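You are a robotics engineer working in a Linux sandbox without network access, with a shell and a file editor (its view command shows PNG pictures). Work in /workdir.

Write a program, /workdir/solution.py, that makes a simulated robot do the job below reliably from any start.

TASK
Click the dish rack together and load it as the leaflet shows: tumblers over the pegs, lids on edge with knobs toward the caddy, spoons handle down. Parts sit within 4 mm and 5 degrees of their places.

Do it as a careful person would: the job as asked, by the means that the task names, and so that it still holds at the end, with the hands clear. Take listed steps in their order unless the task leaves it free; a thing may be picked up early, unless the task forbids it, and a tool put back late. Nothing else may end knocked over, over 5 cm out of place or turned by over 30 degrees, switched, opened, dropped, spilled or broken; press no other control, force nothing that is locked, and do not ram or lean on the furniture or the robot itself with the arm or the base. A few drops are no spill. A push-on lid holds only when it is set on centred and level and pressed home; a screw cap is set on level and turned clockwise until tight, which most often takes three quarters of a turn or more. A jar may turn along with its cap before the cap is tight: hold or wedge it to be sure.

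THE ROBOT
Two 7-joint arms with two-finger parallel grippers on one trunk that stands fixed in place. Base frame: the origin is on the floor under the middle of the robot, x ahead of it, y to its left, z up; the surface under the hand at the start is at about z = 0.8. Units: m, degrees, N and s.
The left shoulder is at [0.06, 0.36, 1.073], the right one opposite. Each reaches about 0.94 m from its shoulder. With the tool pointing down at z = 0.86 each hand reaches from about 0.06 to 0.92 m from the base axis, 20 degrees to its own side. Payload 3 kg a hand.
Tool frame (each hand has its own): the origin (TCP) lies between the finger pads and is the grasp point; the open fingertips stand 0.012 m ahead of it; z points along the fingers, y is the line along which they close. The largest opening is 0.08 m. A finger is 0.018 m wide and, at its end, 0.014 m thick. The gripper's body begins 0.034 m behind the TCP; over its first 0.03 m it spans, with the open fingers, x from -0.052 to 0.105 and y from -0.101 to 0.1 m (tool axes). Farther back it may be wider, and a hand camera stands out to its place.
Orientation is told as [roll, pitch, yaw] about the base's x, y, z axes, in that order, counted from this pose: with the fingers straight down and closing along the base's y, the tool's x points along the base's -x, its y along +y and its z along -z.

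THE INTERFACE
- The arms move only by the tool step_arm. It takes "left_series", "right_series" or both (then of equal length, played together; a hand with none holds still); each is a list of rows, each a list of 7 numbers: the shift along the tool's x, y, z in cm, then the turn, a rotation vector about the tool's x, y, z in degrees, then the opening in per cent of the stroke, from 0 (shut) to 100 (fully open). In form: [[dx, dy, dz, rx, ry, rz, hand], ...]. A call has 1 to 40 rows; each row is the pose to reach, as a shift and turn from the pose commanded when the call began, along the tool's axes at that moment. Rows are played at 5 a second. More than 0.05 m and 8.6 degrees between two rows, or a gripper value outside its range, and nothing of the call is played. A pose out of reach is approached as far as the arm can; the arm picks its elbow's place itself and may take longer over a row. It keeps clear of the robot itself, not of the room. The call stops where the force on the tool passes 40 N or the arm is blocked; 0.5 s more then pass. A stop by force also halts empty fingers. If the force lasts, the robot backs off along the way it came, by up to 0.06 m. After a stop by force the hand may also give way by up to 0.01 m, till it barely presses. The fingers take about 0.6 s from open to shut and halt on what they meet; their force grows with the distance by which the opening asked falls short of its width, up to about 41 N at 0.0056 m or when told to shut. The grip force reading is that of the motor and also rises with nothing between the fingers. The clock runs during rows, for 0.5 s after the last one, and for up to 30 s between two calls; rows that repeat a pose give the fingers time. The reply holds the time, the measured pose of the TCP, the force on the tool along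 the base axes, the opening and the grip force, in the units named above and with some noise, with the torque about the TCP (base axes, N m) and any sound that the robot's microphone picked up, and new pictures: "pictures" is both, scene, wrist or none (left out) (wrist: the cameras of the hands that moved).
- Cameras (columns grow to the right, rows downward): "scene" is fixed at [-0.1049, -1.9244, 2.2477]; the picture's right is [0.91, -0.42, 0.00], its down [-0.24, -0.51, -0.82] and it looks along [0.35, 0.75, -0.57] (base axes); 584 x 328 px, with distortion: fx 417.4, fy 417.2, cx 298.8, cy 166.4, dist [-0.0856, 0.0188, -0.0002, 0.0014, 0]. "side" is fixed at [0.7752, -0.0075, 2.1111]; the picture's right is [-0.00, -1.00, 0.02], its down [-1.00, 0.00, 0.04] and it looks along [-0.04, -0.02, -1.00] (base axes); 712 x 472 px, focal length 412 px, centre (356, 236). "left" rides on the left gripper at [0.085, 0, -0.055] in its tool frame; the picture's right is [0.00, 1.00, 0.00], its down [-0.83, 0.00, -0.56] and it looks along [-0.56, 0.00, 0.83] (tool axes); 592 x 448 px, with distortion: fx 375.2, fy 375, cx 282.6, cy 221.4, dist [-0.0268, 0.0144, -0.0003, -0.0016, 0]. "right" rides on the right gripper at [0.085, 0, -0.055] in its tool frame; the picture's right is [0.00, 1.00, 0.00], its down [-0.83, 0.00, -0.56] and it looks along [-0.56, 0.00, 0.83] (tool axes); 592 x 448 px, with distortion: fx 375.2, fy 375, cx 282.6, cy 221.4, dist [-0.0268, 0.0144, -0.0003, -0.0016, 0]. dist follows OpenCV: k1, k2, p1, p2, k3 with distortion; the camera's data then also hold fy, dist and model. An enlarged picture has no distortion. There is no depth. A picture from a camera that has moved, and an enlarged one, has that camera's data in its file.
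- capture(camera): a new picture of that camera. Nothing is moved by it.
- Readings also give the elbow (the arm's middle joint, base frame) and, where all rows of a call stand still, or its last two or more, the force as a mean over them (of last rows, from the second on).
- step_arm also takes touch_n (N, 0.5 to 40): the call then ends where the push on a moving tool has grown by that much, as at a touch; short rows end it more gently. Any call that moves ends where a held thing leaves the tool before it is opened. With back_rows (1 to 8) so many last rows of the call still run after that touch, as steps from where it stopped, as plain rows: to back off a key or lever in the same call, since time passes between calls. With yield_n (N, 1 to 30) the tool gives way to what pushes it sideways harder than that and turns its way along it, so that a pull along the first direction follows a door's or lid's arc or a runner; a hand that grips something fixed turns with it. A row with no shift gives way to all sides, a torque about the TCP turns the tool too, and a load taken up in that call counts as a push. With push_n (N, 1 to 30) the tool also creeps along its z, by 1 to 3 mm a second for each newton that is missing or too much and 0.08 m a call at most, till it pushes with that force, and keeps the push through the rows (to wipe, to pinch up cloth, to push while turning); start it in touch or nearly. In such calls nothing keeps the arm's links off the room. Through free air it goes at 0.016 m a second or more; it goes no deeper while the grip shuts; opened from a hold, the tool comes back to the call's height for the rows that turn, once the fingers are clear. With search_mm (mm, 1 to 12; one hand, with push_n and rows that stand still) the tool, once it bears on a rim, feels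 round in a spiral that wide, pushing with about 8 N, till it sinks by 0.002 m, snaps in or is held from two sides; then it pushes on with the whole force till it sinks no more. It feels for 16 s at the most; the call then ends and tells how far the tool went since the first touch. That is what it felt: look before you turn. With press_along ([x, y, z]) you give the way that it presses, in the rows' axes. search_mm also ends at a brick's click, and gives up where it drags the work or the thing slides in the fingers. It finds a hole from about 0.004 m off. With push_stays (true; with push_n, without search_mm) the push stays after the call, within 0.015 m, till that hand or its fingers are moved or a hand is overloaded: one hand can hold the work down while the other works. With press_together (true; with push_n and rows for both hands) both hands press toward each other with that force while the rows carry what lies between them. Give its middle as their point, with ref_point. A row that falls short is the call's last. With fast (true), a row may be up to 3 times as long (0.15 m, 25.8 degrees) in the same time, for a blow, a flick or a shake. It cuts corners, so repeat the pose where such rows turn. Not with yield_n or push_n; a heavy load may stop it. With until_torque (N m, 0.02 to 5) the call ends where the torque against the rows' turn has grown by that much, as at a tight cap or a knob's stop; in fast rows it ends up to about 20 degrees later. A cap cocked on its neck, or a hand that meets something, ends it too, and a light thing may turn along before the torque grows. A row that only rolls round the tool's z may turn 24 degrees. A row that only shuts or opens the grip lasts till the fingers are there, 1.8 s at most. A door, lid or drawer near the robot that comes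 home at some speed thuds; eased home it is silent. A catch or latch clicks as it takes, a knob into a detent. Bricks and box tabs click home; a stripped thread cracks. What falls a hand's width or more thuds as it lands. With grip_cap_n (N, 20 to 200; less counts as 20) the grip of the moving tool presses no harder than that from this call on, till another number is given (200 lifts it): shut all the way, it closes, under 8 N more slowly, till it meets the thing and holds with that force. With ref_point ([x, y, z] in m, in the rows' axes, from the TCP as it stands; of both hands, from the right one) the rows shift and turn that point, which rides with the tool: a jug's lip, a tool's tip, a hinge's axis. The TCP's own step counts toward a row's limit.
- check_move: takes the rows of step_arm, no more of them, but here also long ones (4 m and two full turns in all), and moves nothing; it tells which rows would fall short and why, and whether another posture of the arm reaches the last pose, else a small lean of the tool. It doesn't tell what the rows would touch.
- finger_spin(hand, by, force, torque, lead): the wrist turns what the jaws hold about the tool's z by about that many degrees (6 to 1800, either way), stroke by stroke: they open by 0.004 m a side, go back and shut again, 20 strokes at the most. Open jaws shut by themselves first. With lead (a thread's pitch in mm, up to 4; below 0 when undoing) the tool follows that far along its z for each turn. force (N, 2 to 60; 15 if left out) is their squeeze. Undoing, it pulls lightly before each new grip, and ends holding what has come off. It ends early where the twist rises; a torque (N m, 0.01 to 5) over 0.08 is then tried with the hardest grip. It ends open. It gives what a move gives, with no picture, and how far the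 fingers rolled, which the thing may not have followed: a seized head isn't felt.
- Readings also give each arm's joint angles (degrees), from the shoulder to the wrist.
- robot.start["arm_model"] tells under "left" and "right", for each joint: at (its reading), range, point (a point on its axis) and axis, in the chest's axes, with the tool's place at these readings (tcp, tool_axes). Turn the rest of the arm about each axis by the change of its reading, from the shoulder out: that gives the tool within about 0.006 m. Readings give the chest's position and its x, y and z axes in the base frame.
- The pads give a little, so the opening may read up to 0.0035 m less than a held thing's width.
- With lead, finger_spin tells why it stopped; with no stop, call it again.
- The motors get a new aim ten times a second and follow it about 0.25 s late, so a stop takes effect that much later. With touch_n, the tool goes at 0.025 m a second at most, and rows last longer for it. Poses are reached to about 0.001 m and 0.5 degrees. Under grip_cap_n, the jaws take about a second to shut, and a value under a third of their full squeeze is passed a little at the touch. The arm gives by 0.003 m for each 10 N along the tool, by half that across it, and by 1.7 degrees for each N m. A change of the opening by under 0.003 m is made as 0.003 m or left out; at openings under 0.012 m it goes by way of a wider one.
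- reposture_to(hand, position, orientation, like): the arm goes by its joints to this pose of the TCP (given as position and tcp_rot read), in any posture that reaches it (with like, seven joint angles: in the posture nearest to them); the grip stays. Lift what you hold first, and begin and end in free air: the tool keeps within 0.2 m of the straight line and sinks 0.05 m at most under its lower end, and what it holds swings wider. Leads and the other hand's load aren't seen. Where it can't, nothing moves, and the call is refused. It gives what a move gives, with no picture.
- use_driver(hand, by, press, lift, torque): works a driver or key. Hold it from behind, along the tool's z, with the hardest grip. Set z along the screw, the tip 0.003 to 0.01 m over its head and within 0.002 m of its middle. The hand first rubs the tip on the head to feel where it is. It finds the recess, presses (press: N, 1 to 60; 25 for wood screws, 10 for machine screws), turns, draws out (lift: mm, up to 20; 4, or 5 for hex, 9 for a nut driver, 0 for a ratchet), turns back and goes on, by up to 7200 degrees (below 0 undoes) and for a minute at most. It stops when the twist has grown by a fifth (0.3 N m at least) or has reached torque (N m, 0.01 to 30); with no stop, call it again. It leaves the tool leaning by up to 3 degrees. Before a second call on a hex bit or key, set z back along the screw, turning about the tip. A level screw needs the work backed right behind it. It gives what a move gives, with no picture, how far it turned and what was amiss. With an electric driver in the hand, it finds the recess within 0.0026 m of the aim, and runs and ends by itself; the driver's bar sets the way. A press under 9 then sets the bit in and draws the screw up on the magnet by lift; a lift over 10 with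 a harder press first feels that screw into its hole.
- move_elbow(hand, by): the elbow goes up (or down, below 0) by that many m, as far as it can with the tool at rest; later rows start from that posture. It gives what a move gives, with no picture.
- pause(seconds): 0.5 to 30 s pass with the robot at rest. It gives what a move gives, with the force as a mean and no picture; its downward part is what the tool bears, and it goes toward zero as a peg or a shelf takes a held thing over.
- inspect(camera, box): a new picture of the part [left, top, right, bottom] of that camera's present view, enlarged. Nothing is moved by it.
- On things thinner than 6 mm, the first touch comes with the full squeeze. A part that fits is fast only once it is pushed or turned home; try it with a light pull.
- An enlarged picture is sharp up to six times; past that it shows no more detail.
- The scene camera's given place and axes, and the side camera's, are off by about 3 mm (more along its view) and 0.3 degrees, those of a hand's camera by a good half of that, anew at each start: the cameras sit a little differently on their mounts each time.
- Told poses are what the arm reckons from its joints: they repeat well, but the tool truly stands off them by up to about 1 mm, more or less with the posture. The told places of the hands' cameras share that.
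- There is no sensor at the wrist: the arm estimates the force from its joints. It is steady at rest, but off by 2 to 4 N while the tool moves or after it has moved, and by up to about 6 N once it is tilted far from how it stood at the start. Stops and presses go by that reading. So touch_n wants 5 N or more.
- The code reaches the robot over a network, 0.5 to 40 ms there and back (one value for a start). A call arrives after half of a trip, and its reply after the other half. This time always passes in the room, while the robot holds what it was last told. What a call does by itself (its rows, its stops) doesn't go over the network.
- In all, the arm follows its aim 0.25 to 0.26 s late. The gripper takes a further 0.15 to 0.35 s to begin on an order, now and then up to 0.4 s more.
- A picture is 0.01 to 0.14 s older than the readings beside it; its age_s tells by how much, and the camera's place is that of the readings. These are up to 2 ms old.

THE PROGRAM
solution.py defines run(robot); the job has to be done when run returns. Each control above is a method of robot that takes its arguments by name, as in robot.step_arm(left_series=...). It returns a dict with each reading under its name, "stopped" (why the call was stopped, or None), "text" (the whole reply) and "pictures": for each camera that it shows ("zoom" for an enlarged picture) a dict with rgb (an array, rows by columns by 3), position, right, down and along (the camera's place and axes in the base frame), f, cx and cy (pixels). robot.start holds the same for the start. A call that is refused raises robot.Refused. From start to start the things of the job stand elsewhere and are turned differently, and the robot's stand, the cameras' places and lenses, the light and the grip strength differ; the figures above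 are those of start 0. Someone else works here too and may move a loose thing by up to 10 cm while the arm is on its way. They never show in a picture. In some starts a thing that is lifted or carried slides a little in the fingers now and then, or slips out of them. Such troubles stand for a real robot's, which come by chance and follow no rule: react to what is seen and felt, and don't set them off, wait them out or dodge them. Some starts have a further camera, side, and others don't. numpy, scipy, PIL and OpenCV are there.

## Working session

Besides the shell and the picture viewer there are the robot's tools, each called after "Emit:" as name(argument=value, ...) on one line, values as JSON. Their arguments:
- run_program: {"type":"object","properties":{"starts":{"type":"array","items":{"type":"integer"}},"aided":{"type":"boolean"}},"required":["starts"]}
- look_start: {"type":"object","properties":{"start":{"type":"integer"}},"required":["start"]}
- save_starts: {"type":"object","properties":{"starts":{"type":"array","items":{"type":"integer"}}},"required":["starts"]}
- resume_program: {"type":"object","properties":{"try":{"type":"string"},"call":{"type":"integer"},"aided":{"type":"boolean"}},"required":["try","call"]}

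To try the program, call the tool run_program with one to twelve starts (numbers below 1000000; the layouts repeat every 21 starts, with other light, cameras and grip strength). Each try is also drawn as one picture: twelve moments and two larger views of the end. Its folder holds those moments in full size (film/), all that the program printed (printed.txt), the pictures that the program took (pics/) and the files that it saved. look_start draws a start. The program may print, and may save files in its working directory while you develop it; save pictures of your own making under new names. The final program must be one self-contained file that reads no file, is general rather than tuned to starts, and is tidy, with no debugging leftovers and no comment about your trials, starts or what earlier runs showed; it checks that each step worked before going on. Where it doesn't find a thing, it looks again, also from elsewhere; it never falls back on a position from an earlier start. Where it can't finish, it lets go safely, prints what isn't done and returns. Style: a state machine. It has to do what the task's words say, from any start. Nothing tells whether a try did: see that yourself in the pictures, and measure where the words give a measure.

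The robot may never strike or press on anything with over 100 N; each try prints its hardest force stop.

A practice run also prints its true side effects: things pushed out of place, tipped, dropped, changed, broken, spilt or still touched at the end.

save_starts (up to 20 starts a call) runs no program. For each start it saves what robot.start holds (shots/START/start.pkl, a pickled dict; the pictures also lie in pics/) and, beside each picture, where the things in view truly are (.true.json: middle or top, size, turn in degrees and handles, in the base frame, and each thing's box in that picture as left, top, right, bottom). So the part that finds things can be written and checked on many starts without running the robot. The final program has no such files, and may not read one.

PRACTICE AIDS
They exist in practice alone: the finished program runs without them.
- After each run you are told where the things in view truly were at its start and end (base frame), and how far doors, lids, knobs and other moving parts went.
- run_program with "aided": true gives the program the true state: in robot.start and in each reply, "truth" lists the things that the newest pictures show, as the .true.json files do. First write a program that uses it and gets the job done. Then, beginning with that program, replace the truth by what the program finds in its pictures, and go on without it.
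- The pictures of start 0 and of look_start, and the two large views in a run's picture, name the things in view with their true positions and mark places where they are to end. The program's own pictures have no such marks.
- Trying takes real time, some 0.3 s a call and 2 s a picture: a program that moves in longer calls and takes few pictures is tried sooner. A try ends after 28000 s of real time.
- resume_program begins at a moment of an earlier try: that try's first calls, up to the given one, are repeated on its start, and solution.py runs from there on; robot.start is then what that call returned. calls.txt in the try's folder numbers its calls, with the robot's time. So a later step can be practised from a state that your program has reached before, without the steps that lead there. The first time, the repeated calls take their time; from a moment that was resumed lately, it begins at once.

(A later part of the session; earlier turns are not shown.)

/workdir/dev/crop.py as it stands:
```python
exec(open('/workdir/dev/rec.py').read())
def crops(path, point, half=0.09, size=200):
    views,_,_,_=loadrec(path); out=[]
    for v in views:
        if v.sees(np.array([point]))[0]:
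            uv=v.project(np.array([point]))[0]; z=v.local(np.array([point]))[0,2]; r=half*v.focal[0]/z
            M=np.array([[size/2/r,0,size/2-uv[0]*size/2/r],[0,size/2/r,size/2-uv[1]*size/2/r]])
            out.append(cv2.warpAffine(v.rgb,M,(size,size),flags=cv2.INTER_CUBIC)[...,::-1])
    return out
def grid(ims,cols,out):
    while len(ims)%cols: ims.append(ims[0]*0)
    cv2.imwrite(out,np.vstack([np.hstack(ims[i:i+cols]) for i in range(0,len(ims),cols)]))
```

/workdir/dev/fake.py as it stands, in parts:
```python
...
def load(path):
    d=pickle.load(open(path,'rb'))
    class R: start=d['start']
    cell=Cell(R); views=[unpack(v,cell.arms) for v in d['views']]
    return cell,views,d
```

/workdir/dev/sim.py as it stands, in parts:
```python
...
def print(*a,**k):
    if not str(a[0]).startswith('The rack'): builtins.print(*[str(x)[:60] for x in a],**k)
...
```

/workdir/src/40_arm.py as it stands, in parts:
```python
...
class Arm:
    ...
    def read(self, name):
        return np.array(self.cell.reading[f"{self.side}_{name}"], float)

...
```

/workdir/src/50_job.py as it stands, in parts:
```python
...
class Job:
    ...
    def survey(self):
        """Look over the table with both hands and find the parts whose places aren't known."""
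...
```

Emit:
run_program(starts=[7,8,6,1,0,19,20,23,25,31,35,26], aided=true)

```text
start 7: the program ran to its end; ended at 983 s after 557 calls; force stops 0; side effects: none; picture: runs/031_start7/film.png
truly, at the start (base frame, m): rack base middle [0.881, -0.051, 0.829], turned 87.0 degrees; small tumbler middle [0.469, -0.415, 0.844], turned -88.0 degrees; small tumbler middle [0.473, -0.52, 0.844], turned -88.0 degrees; small tumbler middle [0.477, -0.625, 0.844], turned -88.0 degrees; small tumbler middle [0.564, -0.411, 0.844], turned -88.0 degrees; small tumbler middle [0.568, -0.516, 0.844], turned -88.0 degrees; small tumbler middle [0.572, -0.621, 0.844], turned -88.0 degrees; rack basket middle [0.844, 0.265, 0.837], turned 104.0 degrees; large washed lid middle [0.86, -0.415, 0.823], turned -88.0 degrees; large washed lid middle [0.867, -0.6, 0.823], turned -88.0 degrees; small washed lid middle [0.69, -0.427, 0.823], turned -88.0 degrees; small washed lid middle [0.696, -0.592, 0.823], turned -88.0 degrees; spoon caddy middle [0.506, 0.419, 0.842], turned -63.0 degrees; red-handled spoon middle [0.512, 0.03, 0.805], turned 90.0 degrees; red-handled spoon middle [0.52, -0.027, 0.805], turned 84.0 degrees; red-handled spoon middle [0.543, -0.098, 0.805], turned 100.0 degrees
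truly, at the end (base frame, m): rack base middle [0.771, -0.089, 0.829], turned 4.0 degrees; small tumbler middle [0.812, 0.015, 0.854], turned -83.0 degrees; small tumbler middle [0.826, -0.185, 0.854], turned 8.0 degrees; small tumbler middle [0.723, -0.092, 0.854], turned 22.0 degrees; small tumbler middle [0.751, -0.296, 0.825], turned -78.0 degrees; small tumbler middle [0.818, -0.085, 0.854], turned 2.0 degrees; small tumbler middle [0.716, 0.009, 0.854], turned -80.0 degrees; rack basket middle [0.849, 0.274, 0.837], turned 104.0 degrees; large washed lid middle [0.86, -0.415, 0.823], turned -88.0 degrees; large washed lid middle [0.867, -0.6, 0.823], turned -88.0 degrees; small washed lid middle [0.69, -0.427, 0.823], turned -88.0 degrees; small washed lid middle [0.696, -0.592, 0.823], turned -88.0 degrees; spoon caddy middle [0.506, 0.419, 0.842], turned -63.0 degrees; red-handled spoon middle [0.512, 0.03, 0.805], turned 90.0 degrees; red-handled spoon middle [0.52, -0.027, 0.805], turned 84.0 degrees; red-handled spoon middle [0.543, -0.098, 0.805], turned 100.0 degrees
survey 1 missing []
#59 end panel 1 grasp: the panel has left the hand
survey 2 missing []
  #173 heard: thud stopped (right hand): the held thing lef
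#173 tumbler 1 carry: the tumbler has left the hand
survey 3 missing []
#339 tumbler 6 choose: no arm can bring a tumbler to its seat
survey 4 missing []
#373 tumbler 6 choose: no arm can bring a tumbler to its seat
survey 5 missing []
#410 tumbler 6 choose: no arm can bring a tumbler to its seat
survey 6 missing []
#447 tumbler 6 choose: no arm can bring a tumbler to its seat
survey 7 missing []
#481 tumbler 6 choose: no arm can bring a tumbler to its seat
survey 8 missing []
#518 tumbler 6 choose: no arm can bring a tumbler to its seat
survey 9 missing []
#555 tumbler 6 choose: no arm can bring a tumbler to its seat
Not done: tumbler 6, basket, lid 1, lid 2, lid 3, lid 4, caddy, spoon 1, spoon 2, spoon 3, spoon 4, spoon 5
calls 557 sim 982.6 real 1843

start 8: the program ran to its end; ended at 1109 s after 740 calls; force stops 0; side effects: none; picture: runs/031_start8/film.png
truly, at the start (base frame, m): rack base middle [0.726, -0.098, 0.829], turned -180.0 degrees; small tumbler middle [0.466, -0.378, 0.844], turned -92.0 degrees; small tumbler middle [0.463, -0.483, 0.844], turned -92.0 degrees; small tumbler middle [0.46, -0.588, 0.844], turned -92.0 degrees; small tumbler middle [0.561, -0.38, 0.844], turned -92.0 degrees; small tumbler middle [0.558, -0.485, 0.844], turned -92.0 degrees; small tumbler middle [0.555, -0.59, 0.844], turned -92.0 degrees; rack basket middle [0.814, 0.363, 0.837], turned 162.0 degrees; large washed lid middle [0.855, -0.404, 0.823], turned -92.0 degrees; large washed lid middle [0.85, -0.589, 0.823], turned -92.0 degrees; small washed lid middle [0.697, -0.37, 0.823], turned -7.0 degrees; small washed lid middle [0.68, -0.569, 0.823], turned -92.0 degrees; spoon caddy middle [0.565, 0.466, 0.842], turned -66.0 degrees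; red-handled spoon middle [0.509, 0.036, 0.805], turned 82.0 degrees; red-handled spoon middle [0.509, -0.032, 0.805], turned 94.0 degrees; red-handled spoon middle [0.504, -0.105, 0.805], turned 93.0 degrees
truly, at the end (base frame, m): rack base middle [0.761, -0.089, 0.829], turned -180.0 degrees; small tumbler middle [0.809, -0.088, 0.854], turned 0.0 degrees; small tumbler middle [0.712, 0.011, 0.854], turned -108.0 degrees; small tumbler middle [0.714, -0.189, 0.854], turned 15.0 degrees; small tumbler middle [0.808, 0.013, 0.854], turned -136.0 degrees; small tumbler middle [0.81, -0.188, 0.854], turned -16.0 degrees; small tumbler middle [0.713, -0.089, 0.854], turned -78.0 degrees; rack basket middle [0.762, -0.088, 0.979], turned -179.0 degrees; large washed lid middle [0.761, 0.036, 1.04], turned -179.0 degrees; large washed lid middle [0.762, -0.034, 1.04], turned 179.0 degrees; small washed lid middle [0.763, -0.104, 1.022], turned 173.0 degrees; small washed lid middle [0.763, -0.173, 1.023], turned 174.0 degrees; spoon caddy middle [0.765, -0.243, 1.003], turned 180.0 degrees; red-handled spoon middle [0.683, -0.243, 1.045], turned -180.0 degrees; red-handled spoon middle [0.762, -0.244, 1.045], turned -179.0 degrees; red-handled spoon middle [0.722, -0.243, 1.045], turned 180.0 degrees
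survey 1 missing []
#163 tumbler 3 r7/2 [1.6 -3.6 0.1] 0.1 REJECTED
#388 lid 3 insert: the small lid has left the hand
survey 2 missing []
#445 lid 4 align: the small lid has slid too far in the fingers
survey 3 missing []
#533 caddy set_down: the caddy has left the hand
survey 4 missing []
The rack is clicked together and loaded.
calls 738 sim 1108.7 real 1644

start 6: the program ran to its end; ended at 858 s after 591 calls; force stops 0; side effects: none; picture: runs/031_start6/film.png
truly, at the start (base frame, m): rack base middle [0.884, -0.117, 0.829], turned 109.0 degrees; small tumbler middle [0.457, -0.474, 0.844], turned -91.0 degrees; small tumbler middle [0.455, -0.579, 0.844], turned -91.0 degrees; small tumbler middle [0.452, -0.684, 0.844], turned -91.0 degrees; small tumbler middle [0.552, -0.476, 0.844], turned -91.0 degrees; small tumbler middle [0.55, -0.581, 0.844], turned -91.0 degrees; small tumbler middle [0.547, -0.686, 0.844], turned -91.0 degrees; rack basket middle [0.906, 0.239, 0.837], turned 75.0 degrees; large washed lid middle [0.846, -0.497, 0.823], turned -91.0 degrees; large washed lid middle [0.856, -0.678, 0.823], turned 84.0 degrees; small washed lid middle [0.676, -0.499, 0.823], turned -91.0 degrees; small washed lid middle [0.656, -0.693, 0.823], turned -94.0 degrees; spoon caddy middle [0.527, 0.317, 0.842], turned 164.0 degrees; red-handled spoon middle [0.538, -0.071, 0.805], turned 94.0 degrees; red-handled spoon middle [0.547, -0.143, 0.805], turned 85.0 degrees; red-handled spoon middle [0.509, -0.21, 0.805], turned 89.0 degrees
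truly, at the end (base frame, m): rack base middle [0.76, -0.11, 0.829], turned 0.0 degrees; small tumbler middle [0.807, -0.11, 0.854], turned 12.0 degrees; small tumbler middle [0.712, -0.01, 0.854], turned -77.0 degrees; small tumbler middle [0.712, -0.21, 0.854], turned 28.0 degrees; small tumbler middle [0.808, -0.01, 0.854], turned -137.0 degrees; small tumbler middle [0.807, -0.209, 0.854], turned -17.0 degrees; small tumbler middle [0.711, -0.11, 0.854], turned -61.0 degrees; rack basket middle [0.76, -0.11, 0.979], turned 180.0 degrees; large washed lid middle [0.76, 0.015, 1.04], turned 180.0 degrees; large washed lid middle [0.76, -0.055, 1.04], turned -1.0 degrees; small washed lid middle [0.76, -0.125, 1.023], turned 177.0 degrees; small washed lid middle [0.759, -0.194, 1.023], turned 174.0 degrees; spoon caddy middle [0.759, -0.266, 1.003], turned 180.0 degrees; red-handled spoon middle [0.679, -0.265, 1.045], turned 180.0 degrees; red-handled spoon middle [0.84, -0.265, 1.045], turned 180.0 degrees; red-handled spoon middle [0.759, -0.265, 1.045], turned -180.0 degrees
survey 1 missing []
The rack is clicked together and loaded.
calls 591 sim 858.2 real 1326

start 1: the program ran to its end; ended at 1075 s after 709 calls; force stops 0; side effects: none; picture: runs/031_start1/film.png
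truly, at the start (base frame, m): rack base middle [0.874, -0.021, 0.829], turned -97.0 degrees; small tumbler middle [0.469, -0.418, 0.844], turned -91.0 degrees; small tumbler middle [0.468, -0.523, 0.844], turned -91.0 degrees; small tumbler middle [0.467, -0.628, 0.844], turned -91.0 degrees; small tumbler middle [0.564, -0.419, 0.844], turned -91.0 degrees; small tumbler middle [0.563, -0.524, 0.844], turned -91.0 degrees; small tumbler middle [0.562, -0.629, 0.844], turned -91.0 degrees; rack basket middle [0.831, 0.325, 0.837], turned -174.0 degrees; large washed lid middle [0.859, -0.438, 0.823], turned -91.0 degrees; large washed lid middle [0.857, -0.623, 0.823], turned -91.0 degrees; small washed lid middle [0.692, -0.324, 0.822], turned 110.0 degrees; small washed lid middle [0.687, -0.606, 0.823], turned -91.0 degrees; spoon caddy middle [0.572, 0.456, 0.842], turned -94.0 degrees; red-handled spoon middle [0.518, 0.041, 0.805], turned 89.0 degrees; red-handled spoon middle [0.54, -0.039, 0.805], turned 82.0 degrees; red-handled spoon middle [0.5, -0.111, 0.805], turned 95.0 degrees
truly, at the end (base frame, m): rack base middle [0.76, -0.069, 0.829], turned 176.0 degrees; small tumbler middle [0.808, -0.073, 0.854], turned 26.0 degrees; small tumbler middle [0.721, 0.035, 0.854], turned -109.0 degrees; small tumbler middle [0.706, -0.166, 0.854], turned 32.0 degrees; small tumbler middle [0.815, 0.027, 0.854], turned -127.0 degrees; small tumbler middle [0.801, -0.172, 0.854], turned -19.0 degrees; small tumbler middle [0.713, -0.065, 0.854], turned -13.0 degrees; rack basket middle [0.762, -0.069, 0.979], turned 176.0 degrees; large washed lid middle [0.77, 0.055, 1.04], turned 176.0 degrees; large washed lid middle [0.766, -0.015, 1.04], turned 175.0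 degrees; small washed lid middle [0.76, -0.084, 1.023], turned -4.0 degrees; small washed lid middle [0.756, -0.153, 1.023], turned 174.0 degrees; spoon caddy middle [0.751, -0.225, 1.003], turned 176.0 degrees; red-handled spoon middle [0.673, -0.211, 1.045], turned 176.0 degrees; red-handled spoon middle [0.711, -0.214, 1.045], turned 176.0 degrees; red-handled spoon middle [0.75, -0.224, 1.045], turned 176.0 degrees
survey 1 missing []
#123 tumbler 1 grasp: the jaws missed the tumbler
survey 2 missing []
  #276 heard: thud stopped (right hand): the held thing lef
#276 tumbler 5 carry: the tumbler has left the hand
survey 3 missing []
  #557 heard: thud stopped (right hand): the held thing lef
#557 spoon 2 carry: the spoon has left the hand
survey 4 missing []
The rack is clicked together and loaded.
calls 707 sim 1075.4 real 1674

start 0: the program ran to its end; ended at 1202 s after 782 calls; force stops 0; side effects: none; picture: runs/031_start0/film.png
truly, at the start (base frame, m): rack base middle [0.881, -0.001, 0.829], turned -80.0 degrees; small tumbler middle [0.469, -0.372, 0.844], turned -93.0 degrees; small tumbler middle [0.465, -0.477, 0.844], turned -93.0 degrees; small tumbler middle [0.46, -0.582, 0.844], turned -93.0 degrees; small tumbler middle [0.564, -0.376, 0.844], turned -93.0 degrees; small tumbler middle [0.56, -0.481, 0.844], turned -93.0 degrees; small tumbler middle [0.555, -0.586, 0.844], turned -93.0 degrees; rack basket middle [0.877, 0.356, 0.837], turned -93.0 degrees; large washed lid middle [0.858, -0.404, 0.823], turned -93.0 degrees; large washed lid middle [0.85, -0.589, 0.823], turned -93.0 degrees; small washed lid middle [0.691, -0.432, 0.823], turned -83.0 degrees; small washed lid middle [0.686, -0.594, 0.823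], turned 11.0 degrees; spoon caddy middle [0.5, 0.463, 0.842], turned 51.0 degrees; red-handled spoon middle [0.528, 0.023, 0.805], turned 96.0 degrees; red-handled spoon middle [0.484, -0.047, 0.805], turned 91.0 degrees; red-handled spoon middle [0.545, -0.102, 0.805], turned 94.0 degrees
truly, at the end (base frame, m): rack base middle [0.761, -0.019, 0.829], turned -4.0 degrees; small tumbler middle [0.707, -0.116, 0.854], turned 57.0 degrees; small tumbler middle [0.802, -0.121, 0.854], turned 10.0 degrees; small tumbler middle [0.714, -0.015, 0.854], turned 24.0 degrees; small tumbler middle [0.816, 0.077, 0.854], turned 10.0 degrees; small tumbler middle [0.81, -0.023, 0.854], turned -1.0 degrees; small tumbler middle [0.72, 0.085, 0.854], turned -82.0 degrees; rack basket middle [0.762, -0.019, 0.979], turned 176.0 degrees; large washed lid middle [0.771, 0.105, 1.04], turned 175.0 degrees; large washed lid middle [0.766, 0.035, 1.04], turned 175.0 degrees; small washed lid middle [0.76, -0.033, 1.023], turned 173.0 degrees; small washed lid middle [0.755, -0.103, 1.023], turned -4.0 degrees; spoon caddy middle [0.75, -0.174, 1.003], turned -5.0 degrees; red-handled spoon middle [0.671, -0.176, 1.045], turned 175.0 degrees; red-handled spoon middle [0.711, -0.171, 1.045], turned 175.0 degrees; red-handled spoon middle [0.79, -0.176, 1.045], turned 176.0 degrees
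survey 1 missing []
  #149 heard: thud, thud stopped (left hand): the held thing left
#149 tumbler 2 carry: the tumbler has left the hand
survey 2 missing ['tumbler']
survey 3 missing []
#333 tumbler 6 choose: no arm can bring a tumbler to its seat
survey 4 missing []
#455 lid 1 carry: the right arm refuses every way
survey 5 missing []
The rack is clicked together and loaded.
calls 769 sim 1201.9 real 1843

start 19: the program ran to its end; ended at 1458 s after 1040 calls; force stops 0; side effects: none; picture: runs/031_start19/film.png
truly, at the start (base frame, m): rack base middle [0.797, -0.067, 0.829], turned 178.0 degrees; small tumbler middle [0.499, -0.357, 0.844], turned -90.0 degrees; small tumbler middle [0.499, -0.462, 0.844], turned -90.0 degrees; small tumbler middle [0.499, -0.567, 0.844], turned -90.0 degrees; small tumbler middle [0.594, -0.357, 0.844], turned -90.0 degrees; small tumbler middle [0.594, -0.462, 0.844], turned -90.0 degrees; small tumbler middle [0.594, -0.567, 0.844], turned -90.0 degrees; rack basket middle [0.864, 0.33, 0.837], turned 178.0 degrees; large washed lid middle [0.889, -0.373, 0.823], turned -90.0 degrees; large washed lid middle [0.889, -0.558, 0.823], turned -90.0 degrees; small washed lid middle [0.719, -0.378, 0.823], turned -90.0 degrees; small washed lid middle [0.719, -0.543, 0.823], turned -90.0 degrees; spoon caddy middle [0.584, 0.486, 0.842], turned -175.0 degrees; red-handled spoon middle [0.555, 0.074, 0.805], turned 94.0 degrees; red-handled spoon middle [0.565, 0.013, 0.805], turned 91.0 degrees; red-handled spoon middle [0.58, -0.052, 0.805], turned 86.0 degrees
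truly, at the end (base frame, m): rack base middle [0.779, -0.079, 0.829], turned 180.0 degrees; small tumbler middle [0.827, -0.079, 0.854], turned 10.0 degrees; small tumbler middle [0.731, 0.022, 0.854], turned -122.0 degrees; small tumbler middle [0.73, -0.177, 0.854], turned -1.0 degrees; small tumbler middle [0.829, 0.02, 0.854], turned -153.0 degrees; small tumbler middle [0.826, -0.18, 0.854], turned -15.0 degrees; small tumbler middle [0.731, -0.078, 0.854], turned -78.0 degrees; rack basket middle [0.78, -0.079, 0.979], turned 179.0 degrees; large washed lid middle [0.781, 0.046, 1.04], turned 180.0 degrees; large washed lid middle [0.78, -0.024, 1.04], turned 178.0 degrees; small washed lid middle [0.78, -0.093, 1.023], turned 180.0 degrees; small washed lid middle [0.779, -0.163, 1.023], turned 179.0 degrees; spoon caddy middle [0.557, 0.4, 0.83], turned -166.0 degrees; red-handled spoon middle [0.555, 0.074, 0.805], turned 94.0 degrees; red-handled spoon middle [0.565, 0.013, 0.805], turned 91.0 degrees; red-handled spoon middle [0.58, -0.052, 0.805], turned 86.0 degrees
survey 1 missing []
#407 caddy carry: the caddy has left the hand
survey 2 missing ['caddy']
survey 3 missing ['caddy']
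survey 4 missing ['caddy']
survey 5 missing ['caddy']
survey 6 missing ['caddy']
survey 7 missing ['caddy']
survey 8 missing ['caddy']
survey 9 missing ['caddy']
survey 10 missing ['caddy']
survey 11 missing ['caddy']
survey 12 missing ['caddy']
survey 13 missing ['caddy']
survey 14 missing ['caddy']
survey 15 missing ['caddy']
survey 16 missing ['caddy']
survey 17 missing ['caddy']
survey 18 missing ['caddy']
Not done: caddy, spoon 1, spoon 2, spoon 3, spoon 4, spoon 5
calls 1038 sim 1458.1 real 1871

start 20: the program ran to its end; ended at 878 s after 627 calls; force stops 0; side effects: none; picture: runs/031_start20/film.png
truly, at the start (base frame, m): rack base middle [0.781, -0.106, 0.829], turned 176.0 degrees; small tumbler middle [0.473, -0.395, 0.844], turned -90.0 degrees; small tumbler middle [0.473, -0.5, 0.844], turned -90.0 degrees; small tumbler middle [0.473, -0.605, 0.844], turned -90.0 degrees; small tumbler middle [0.568, -0.395, 0.844], turned -90.0 degrees; small tumbler middle [0.568, -0.5, 0.844], turned -90.0 degrees; small tumbler middle [0.568, -0.605, 0.844], turned -90.0 degrees; rack basket middle [0.907, 0.325, 0.837], turned -129.0 degrees; large washed lid middle [0.863, -0.41, 0.823], turned -90.0 degrees; large washed lid middle [0.844, -0.681, 0.823], turned 86.0 degrees; small washed lid middle [0.693, -0.415, 0.823], turned -90.0 degrees; small washed lid middle [0.682, -0.595, 0.823], turned 175.0 degrees; spoon caddy middle [0.525, 0.457, 0.842], turned -51.0 degrees; red-handled spoon middle [0.537, 0.036, 0.805], turned 85.0 degrees; red-handled spoon middle [0.541, -0.034, 0.805], turned 84.0 degrees; red-handled spoon middle [0.519, -0.114, 0.805], turned 88.0 degrees
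truly, at the end (base frame, m): rack base middle [0.761, -0.09, 0.829], turned -180.0 degrees; small tumbler middle [0.808, -0.088, 0.854], turned 14.0 degrees; small tumbler middle [0.712, 0.011, 0.854], turned -106.0 degrees; small tumbler middle [0.712, -0.189, 0.854], turned 15.0 degrees; small tumbler middle [0.808, 0.011, 0.854], turned -149.0 degrees; small tumbler middle [0.809, -0.189, 0.854], turned -15.0 degrees; small tumbler middle [0.712, -0.089, 0.854], turned -76.0 degrees; rack basket middle [0.76, -0.089, 0.979], turned 180.0 degrees; large washed lid middle [0.76, 0.035, 1.04], turned 180.0 degrees; large washed lid middle [0.761, -0.035, 1.04], turned -1.0 degrees; small washed lid middle [0.76, -0.104, 1.023], turned 179.0 degrees; small washed lid middle [0.76, -0.174, 1.023], turned -180.0 degrees; spoon caddy middle [0.761, -0.244, 1.003], turned -180.0 degrees; red-handled spoon middle [0.681, -0.244, 1.045], turned 160.0 degrees; red-handled spoon middle [0.72, -0.244, 1.045], turned -179.0 degrees; red-handled spoon middle [0.761, -0.243, 1.045], turned 180.0 degrees
survey 1 missing []
#527 spoon 4 approach: the spoon is no longer where it was
survey 2 missing []
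The rack is clicked together and loaded.
calls 624 sim 877.9 real 1401

start 23: the program ran to its end; ended at 851 s after 581 calls; force stops 0; side effects: none; picture: runs/031_start23/film.png
truly, at the start (base frame, m): rack base middle [0.745, -0.071, 0.829], turned 171.0 degrees; small tumbler middle [0.46, -0.369, 0.844], turned -91.0 degrees; small tumbler middle [0.458, -0.474, 0.844], turned -91.0 degrees; small tumbler middle [0.456, -0.579, 0.844], turned -91.0 degrees; small tumbler middle [0.555, -0.371, 0.844], turned -91.0 degrees; small tumbler middle [0.553, -0.476, 0.844], turned -91.0 degrees; small tumbler middle [0.551, -0.581, 0.844], turned -91.0 degrees; rack basket middle [0.904, 0.353, 0.837], turned -160.0 degrees; large washed lid middle [0.85, -0.391, 0.823], turned -91.0 degrees; large washed lid middle [0.846, -0.576, 0.823], turned -91.0 degrees; small washed lid middle [0.679, -0.393, 0.823], turned -91.0 degrees; small washed lid middle [0.684, -0.632, 0.823], turned 10.0 degrees; spoon caddy middle [0.605, 0.473, 0.842], turned 0.0 degrees; red-handled spoon middle [0.486, 0.096, 0.805], turned 83.0 degrees; red-handled spoon middle [0.512, 0.024, 0.805], turned 95.0 degrees; red-handled spoon middle [0.512, -0.044, 0.805], turned 89.0 degrees
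truly, at the end (base frame, m): rack base middle [0.761, -0.08, 0.829], turned -180.0 degrees; small tumbler middle [0.809, -0.08, 0.854], turned 14.0 degrees; small tumbler middle [0.714, 0.021, 0.854], turned -105.0 degrees; small tumbler middle [0.713, -0.18, 0.854], turned 16.0 degrees; small tumbler middle [0.809, 0.02, 0.854], turned -152.0 degrees; small tumbler middle [0.81, -0.18, 0.854], turned -17.0 degrees; small tumbler middle [0.713, -0.08, 0.854], turned -77.0 degrees; rack basket middle [0.761, -0.079, 0.979], turned -180.0 degrees; large washed lid middle [0.761, 0.045, 1.04], turned -180.0 degrees; large washed lid middle [0.762, -0.025, 1.04], turned 179.0 degrees; small washed lid middle [0.761, -0.095, 1.023], turned 178.0 degrees; small washed lid middle [0.761, -0.164, 1.023], turned 0.0 degrees; spoon caddy middle [0.762, -0.235, 1.003], turned 0.0 degrees; red-handled spoon middle [0.683, -0.235, 1.045], turned -180.0 degrees; red-handled spoon middle [0.722, -0.234, 1.045], turned -180.0 degrees; red-handled spoon middle [0.763, -0.233, 1.045], turned 180.0 degrees
survey 1 missing []
The rack is clicked together and loaded.
calls 579 sim 851.4 real 1436

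start 25: the program ran to its end; ended at 871 s after 622 calls; force stops 0; side effects: none; picture: runs/031_start25/film.png
truly, at the start (base frame, m): rack base middle [0.736, -0.169, 0.829], turned -175.0 degrees; small tumbler middle [0.477, -0.473, 0.844], turned -89.0 degrees; small tumbler middle [0.48, -0.578, 0.844], turned -89.0 degrees; small tumbler middle [0.482, -0.683, 0.844], turned -89.0 degrees; small tumbler middle [0.572, -0.471, 0.844], turned -89.0 degrees; small tumbler middle [0.575, -0.576, 0.844], turned -89.0 degrees; small tumbler middle [0.577, -0.681, 0.844], turned -89.0 degrees; rack basket middle [0.919, 0.285, 0.837], turned -25.0 degrees; large washed lid middle [0.867, -0.48, 0.823], turned -89.0 degrees; large washed lid middle [0.872, -0.665, 0.823], turned -89.0 degrees; small washed lid middle [0.698, -0.489, 0.823], turned -89.0 degrees; small washed lid middle [0.712, -0.685, 0.823], turned 84.0 degrees; spoon caddy middle [0.537, 0.394, 0.842], turned -158.0 degrees; red-handled spoon middle [0.496, -0.016, 0.805], turned 103.0 degrees; red-handled spoon middle [0.507, -0.089, 0.805], turned 91.0 degrees; red-handled spoon middle [0.499, -0.152, 0.805], turned 83.0 degrees
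truly, at the end (base frame, m): rack base middle [0.76, -0.109, 0.829], turned -180.0 degrees; small tumbler middle [0.809, -0.109, 0.854], turned 15.0 degrees; small tumbler middle [0.711, -0.01, 0.854], turned -72.0 degrees; small tumbler middle [0.712, -0.21, 0.854], turned 15.0 degrees; small tumbler middle [0.809, -0.009, 0.854], turned -149.0 degrees; small tumbler middle [0.809, -0.209, 0.854], turned -15.0 degrees; small tumbler middle [0.713, -0.109, 0.854], turned -61.0 degrees; rack basket middle [0.761, -0.11, 0.979], turned -180.0 degrees; large washed lid middle [0.76, 0.013, 1.039], turned 179.0 degrees; large washed lid middle [0.76, -0.056, 1.04], turned 180.0 degrees; small washed lid middle [0.761, -0.125, 1.023], turned 177.0 degrees; small washed lid middle [0.761, -0.195, 1.023], turned -2.0 degrees; spoon caddy middle [0.761, -0.266, 1.003], turned 180.0 degrees; red-handled spoon middle [0.682, -0.265, 1.045], turned -180.0 degrees; red-handled spoon middle [0.721, -0.257, 1.045], turned 180.0 degrees; red-handled spoon middle [0.761, -0.264, 1.045], turned -179.0 degrees
survey 1 missing []
#551 spoon 5 approach: the spoon is no longer where it was
survey 2 missing []
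The rack is clicked together and loaded.
calls 620 sim 870.8 real 1403

start 31: the program ran to its end; ended at 1075 s after 716 calls; force stops 0; side effects: none; picture: runs/031_start31/film.png
truly, at the start (base frame, m): rack base middle [0.833, -0.039, 0.829], turned -104.0 degrees; small tumbler middle [0.45, -0.441, 0.844], turned -90.0 degrees; small tumbler middle [0.451, -0.546, 0.844], turned -90.0 degrees; small tumbler middle [0.452, -0.651, 0.844], turned -90.0 degrees; small tumbler middle [0.545, -0.44, 0.844], turned -90.0 degrees; small tumbler middle [0.546, -0.545, 0.844], turned -90.0 degrees; small tumbler middle [0.547, -0.65, 0.844], turned -90.0 degrees; rack basket middle [0.845, 0.35, 0.837], turned -176.0 degrees; large washed lid middle [0.86, -0.335, 0.822], turned -86.0 degrees; large washed lid middle [0.842, -0.637, 0.823], turned -90.0 degrees; small washed lid middle [0.7, -0.362, 0.823], turned 1.0 degrees; small washed lid middle [0.672, -0.624, 0.823], turned -90.0 degrees; spoon caddy middle [0.543, 0.402, 0.842], turned 81.0 degrees; red-handled spoon middle [0.509, 0.029, 0.805], turned 94.0 degrees; red-handled spoon middle [0.523, -0.045, 0.805], turned 95.0 degrees; red-handled spoon middle [0.525, -0.11, 0.805], turned 84.0 degrees
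truly, at the end (base frame, m): rack base middle [0.76, -0.06, 0.829], turned -176.0 degrees; small tumbler middle [0.808, -0.057, 0.854], turned -118.0 degrees; small tumbler middle [0.705, 0.038, 0.854], turned -103.0 degrees; small tumbler middle [0.719, -0.163, 0.854], turned 34.0 degrees; small tumbler middle [0.802, 0.043, 0.854], turned -161.0 degrees; small tumbler middle [0.814, -0.155, 0.854], turned -11.0 degrees; small tumbler middle [0.711, -0.063, 0.854], turned -58.0 degrees; rack basket middle [0.76, -0.06, 0.979], turned -177.0 degrees; large washed lid middle [0.753, 0.064, 1.04], turned -176.0 degrees; large washed lid middle [0.757, -0.006, 1.04], turned -178.0 degrees; small washed lid middle [0.761, -0.075, 1.023], turned 179.0 degrees; small washed lid middle [0.765, -0.145, 1.023], turned 177.0 degrees; spoon caddy middle [0.769, -0.215, 1.003], turned 3.0 degrees; red-handled spoon middle [0.688, -0.219, 1.045], turned -177.0 degrees; red-handled spoon middle [0.728, -0.21, 1.045], turned -177.0 degrees; red-handled spoon middle [0.807, -0.213, 1.045], turned -176.0 degrees
survey 1 missing []
#147 tumbler 2 approach: the tumbler is no longer where it was
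survey 2 missing []
#297 tumbler 6 grasp: the tumbler has left the hand
survey 3 missing []
#477 lid 4 align: the small lid has slid too far in the fingers
survey 4 missing []
The rack is clicked together and loaded.
calls 715 sim 1075.2 real 1689

start 35: the program ran to its end; ended at 908 s after 624 calls; force stops 0; side effects: none; picture: runs/031_start35/film.png
truly, at the start (base frame, m): rack base middle [0.807, -0.172, 0.829], turned -7.0 degrees; small tumbler middle [0.468, -0.446, 0.844], turned -91.0 degrees; small tumbler middle [0.467, -0.551, 0.844], turned -91.0 degrees; small tumbler middle [0.465, -0.656, 0.844], turned -91.0 degrees; small tumbler middle [0.563, -0.447, 0.844], turned -91.0 degrees; small tumbler middle [0.562, -0.552, 0.844], turned -91.0 degrees; small tumbler middle [0.56, -0.657, 0.844], turned -91.0 degrees; rack basket middle [0.868, 0.288, 0.837], turned -166.0 degrees; large washed lid middle [0.85, -0.49, 0.823], turned -180.0 degrees; large washed lid middle [0.856, -0.706, 0.823], turned 178.0 degrees; small washed lid middle [0.689, -0.489, 0.823], turned 93.0 degrees; small washed lid middle [0.693, -0.753, 0.823], turned -96.0 degrees; spoon caddy middle [0.547, 0.389, 0.842], turned -179.0 degrees; red-handled spoon middle [0.488, -0.022, 0.805], turned 82.0 degrees; red-handled spoon middle [0.534, -0.089, 0.805], turned 87.0 degrees; red-handled spoon middle [0.553, -0.149, 0.805], turned 94.0 degrees
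truly, at the end (base frame, m): rack base middle [0.77, -0.13, 0.829], turned 0.0 degrees; small tumbler middle [0.818, -0.13, 0.854], turned 9.0 degrees; small tumbler middle [0.723, -0.03, 0.854], turned -78.0 degrees; small tumbler middle [0.721, -0.229, 0.854], turned 28.0 degrees; small tumbler middle [0.819, -0.03, 0.854], turned -137.0 degrees; small tumbler middle [0.818, -0.229, 0.854], turned -15.0 degrees; small tumbler middle [0.722, -0.13, 0.854], turned -63.0 degrees; rack basket middle [0.772, -0.13, 0.979], turned 180.0 degrees; large washed lid middle [0.772, -0.006, 1.04], turned -178.0 degrees; large washed lid middle [0.772, -0.076, 1.04], turned -179.0 degrees; small washed lid middle [0.771, -0.146, 1.022], turned -6.0 degrees; small washed lid middle [0.771, -0.215, 1.023], turned 179.0 degrees; spoon caddy middle [0.771, -0.286, 1.003], turned 0.0 degrees; red-handled spoon middle [0.691, -0.284, 1.045], turned -180.0 degrees; red-handled spoon middle [0.73, -0.285, 1.045], turned -180.0 degrees; red-handled spoon middle [0.809, -0.284, 1.045], turned -180.0 degrees
survey 1 missing []
#299 lid 1 approach: the large lid is no longer where it was
survey 2 missing []
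The rack is clicked together and loaded.
calls 623 sim 907.8 real 1446

start 26: the program ran to its end; ended at 914 s after 617 calls; force stops 0; side effects: none; picture: runs/031_start26/film.png
truly, at the start (base frame, m): rack base middle [0.813, -0.056, 0.829], turned -79.0 degrees; small tumbler middle [0.463, -0.438, 0.844], turned -87.0 degrees; small tumbler middle [0.468, -0.543, 0.844], turned -87.0 degrees; small tumbler middle [0.473, -0.648, 0.844], turned -87.0 degrees; small tumbler middle [0.557, -0.433, 0.844], turned -87.0 degrees; small tumbler middle [0.563, -0.538, 0.844], turned -87.0 degrees; small tumbler middle [0.568, -0.643, 0.844], turned -87.0 degrees; rack basket middle [0.944, 0.342, 0.837], turned -57.0 degrees; large washed lid middle [0.848, -0.325, 0.822], turned 7.0 degrees; large washed lid middle [0.867, -0.663, 0.823], turned -171.0 degrees; small washed lid middle [0.683, -0.447, 0.823], turned -87.0 degrees; small washed lid middle [0.675, -0.626, 0.823], turned -175.0 degrees; spoon caddy middle [0.494, 0.451, 0.842], turned 52.0 degrees; red-handled spoon middle [0.495, 0.025, 0.805], turned 98.0 degrees; red-handled spoon middle [0.52, -0.048, 0.805], turned 94.0 degrees; red-handled spoon middle [0.507, -0.115, 0.805], turned 88.0 degrees
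truly, at the end (base frame, m): rack base middle [0.76, -0.06, 0.829], turned -176.0 degrees; small tumbler middle [0.808, -0.056, 0.854], turned 22.0 degrees; small tumbler middle [0.706, 0.037, 0.854], turned -95.0 degrees; small tumbler middle [0.719, -0.164, 0.854], turned 23.0 degrees; small tumbler middle [0.8, 0.043, 0.854], turned -141.0 degrees; small tumbler middle [0.815, -0.156, 0.854], turned -8.0 degrees; small tumbler middle [0.712, -0.063, 0.854], turned -68.0 degrees; rack basket middle [0.759, -0.059, 0.979], turned -176.0 degrees; large washed lid middle [0.75, 0.065, 1.04], turned -178.0 degrees; large washed lid middle [0.755, -0.005, 1.04], turned -175.0 degrees; small washed lid middle [0.76, -0.075, 1.023], turned 180.0 degrees; small washed lid middle [0.765, -0.144, 1.023], turned -176.0 degrees; spoon caddy middle [0.769, -0.214, 1.003], turned 4.0 degrees; red-handled spoon middle [0.689, -0.219, 1.045], turned -176.0 degrees; red-handled spoon middle [0.729, -0.217, 1.045], turned -175.0 degrees; red-handled spoon middle [0.769, -0.214, 1.045], turned -176.0 degrees
survey 1 missing []
#121 tumbler 1 approach: the hand met something on its way to the tumbler
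survey 2 missing []
The rack is clicked together and loaded.
calls 610 sim 913.7 real 1492
```

```bash
cd /workdir && python - <<'EOF'
exec(open('/workdir/dev/crop.py').read())
ims=[]
for r,k,pt,half in (('031_start7',3,(0.751,-0.296,0.825),0.13),('031_start19',1,(0.557,0.4,0.83),0.17),('031_start0',2,None,0.13)):
    p=sorted(glob.glob(f'runs/{r}/rec/*survey.pkl'))[k]
    T={}
    for v in pickle.load(open(p,'rb'))['views']:
        for t in v['truth']: T[tuple(t['centre'])]=t
    odd=[t for t in T.values() if ('tumbler' in t['name'] and abs(t['tilt']-180)>5) or ('caddy' in t['name'] and t['tilt']>5)]; print(r,odd)
    pt=pt or odd[0]['centre']
    c=crops(p,pt,half,260); ims+=c[:5]+[c[0]*0]*(5-len(c))
grid(ims,5,'v/c.png')
EOF
grep -B9 -A1 "TROUBLE the caddy has left" runs/031_start19/log.txt | cut -c1-170; grep -B8 -A1 "TROUBLE the right arm refuses" runs/031_start0/log.txt | cut -c1-330
```

```text
031_start7 [{'name': 'small tumbler', 'centre': [0.751, -0.296, 0.825], 'size': [0.058, 0.058, 0.08], 'yaw': -78.0, 'tilt': 86, 'foot_top_z': [0.781, 0.868]}]
031_start19 [{'name': 'spoon caddy', 'centre': [0.557, 0.4, 0.83], 'size': [0.205, 0.037, 0.085], 'yaw': -166.0, 'tilt': 71, 'foot_top_z': [0.799, 0.861]}]
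031_start0 []
  #401 t=546.7 l step p=[0.6019, 0.4876, 0.9164] r=[0.2, 12.3, 95.2] F=[-0.4, 1.0, 1.5] w=0.0219
    fit@402 approach caddy [-0.5 -0.2 -0.0] [0.1 0.0 -0.0] s=1.00 n=97
  #403 t=548.7 l step p=[0.6028, 0.4864, 0.8816] r=[0.0, 11.9, 94.6] F=[-0.3, 1.8, 1.7] w=0.0219
STATE grasp caddy
  #404 t=549.8 l step p=[0.6028, 0.4866, 0.8817] r=[0.0, 11.9, 94.6] F=[-0.7, 1.8, 3.4] w=0.0143
  #405 t=550.7 l step p=[0.6023, 0.4865, 0.8912] r=[0.0, 11.9, 94.6] F=[-0.6, 0.1, -2.5] w=0.0143
  #406 t=551.8 l step p=[0.6022, 0.4865, 0.9723] r=[0.1, 11.8, 94.6] F=[0.2, -0.3, -1.1] w=0.0143
STATE carry caddy
  #407 t=553.2 l repo p=[0.5835, 0.3773, 0.9745] r=[-0.4, 11.2, 64.4] F=[1.9, -0.9, 1.6] w=0.0 stopped (left hand): the held thing left the tool; the commanded pose is no
TROUBLE the caddy has left the hand
STATE recover caddy
  #454 t=723.3 r repo p=[0.8347, -0.2772, 1.134] r=[5.1, -12.1, -35.7] F=[0.1, 0.1, -2.0] w=0.0255
  REFUSED reposture_to it found no way there; nothing moved
  REFUSED reposture_to it found no way there; nothing moved
  REFUSED reposture_to it found no way there; nothing moved
  #455 t=724.9 r repo p=[0.8026, -0.083, 1.1277] r=[5.1, -12.0, -35.6] F=[-2.1, 0.3, -2.7] w=0.0255
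  REFUSED reposture_to it found no way there; nothing moved
  REFUSED reposture_to it found no way there; nothing moved
  REFUSED reposture_to it found no way there; nothing moved
TROUBLE the right arm refuses every way
STATE recover lid 1Traceback (most recent call last):
  File "<stdin>", line 9, in <module>
IndexError: list index out of range
```

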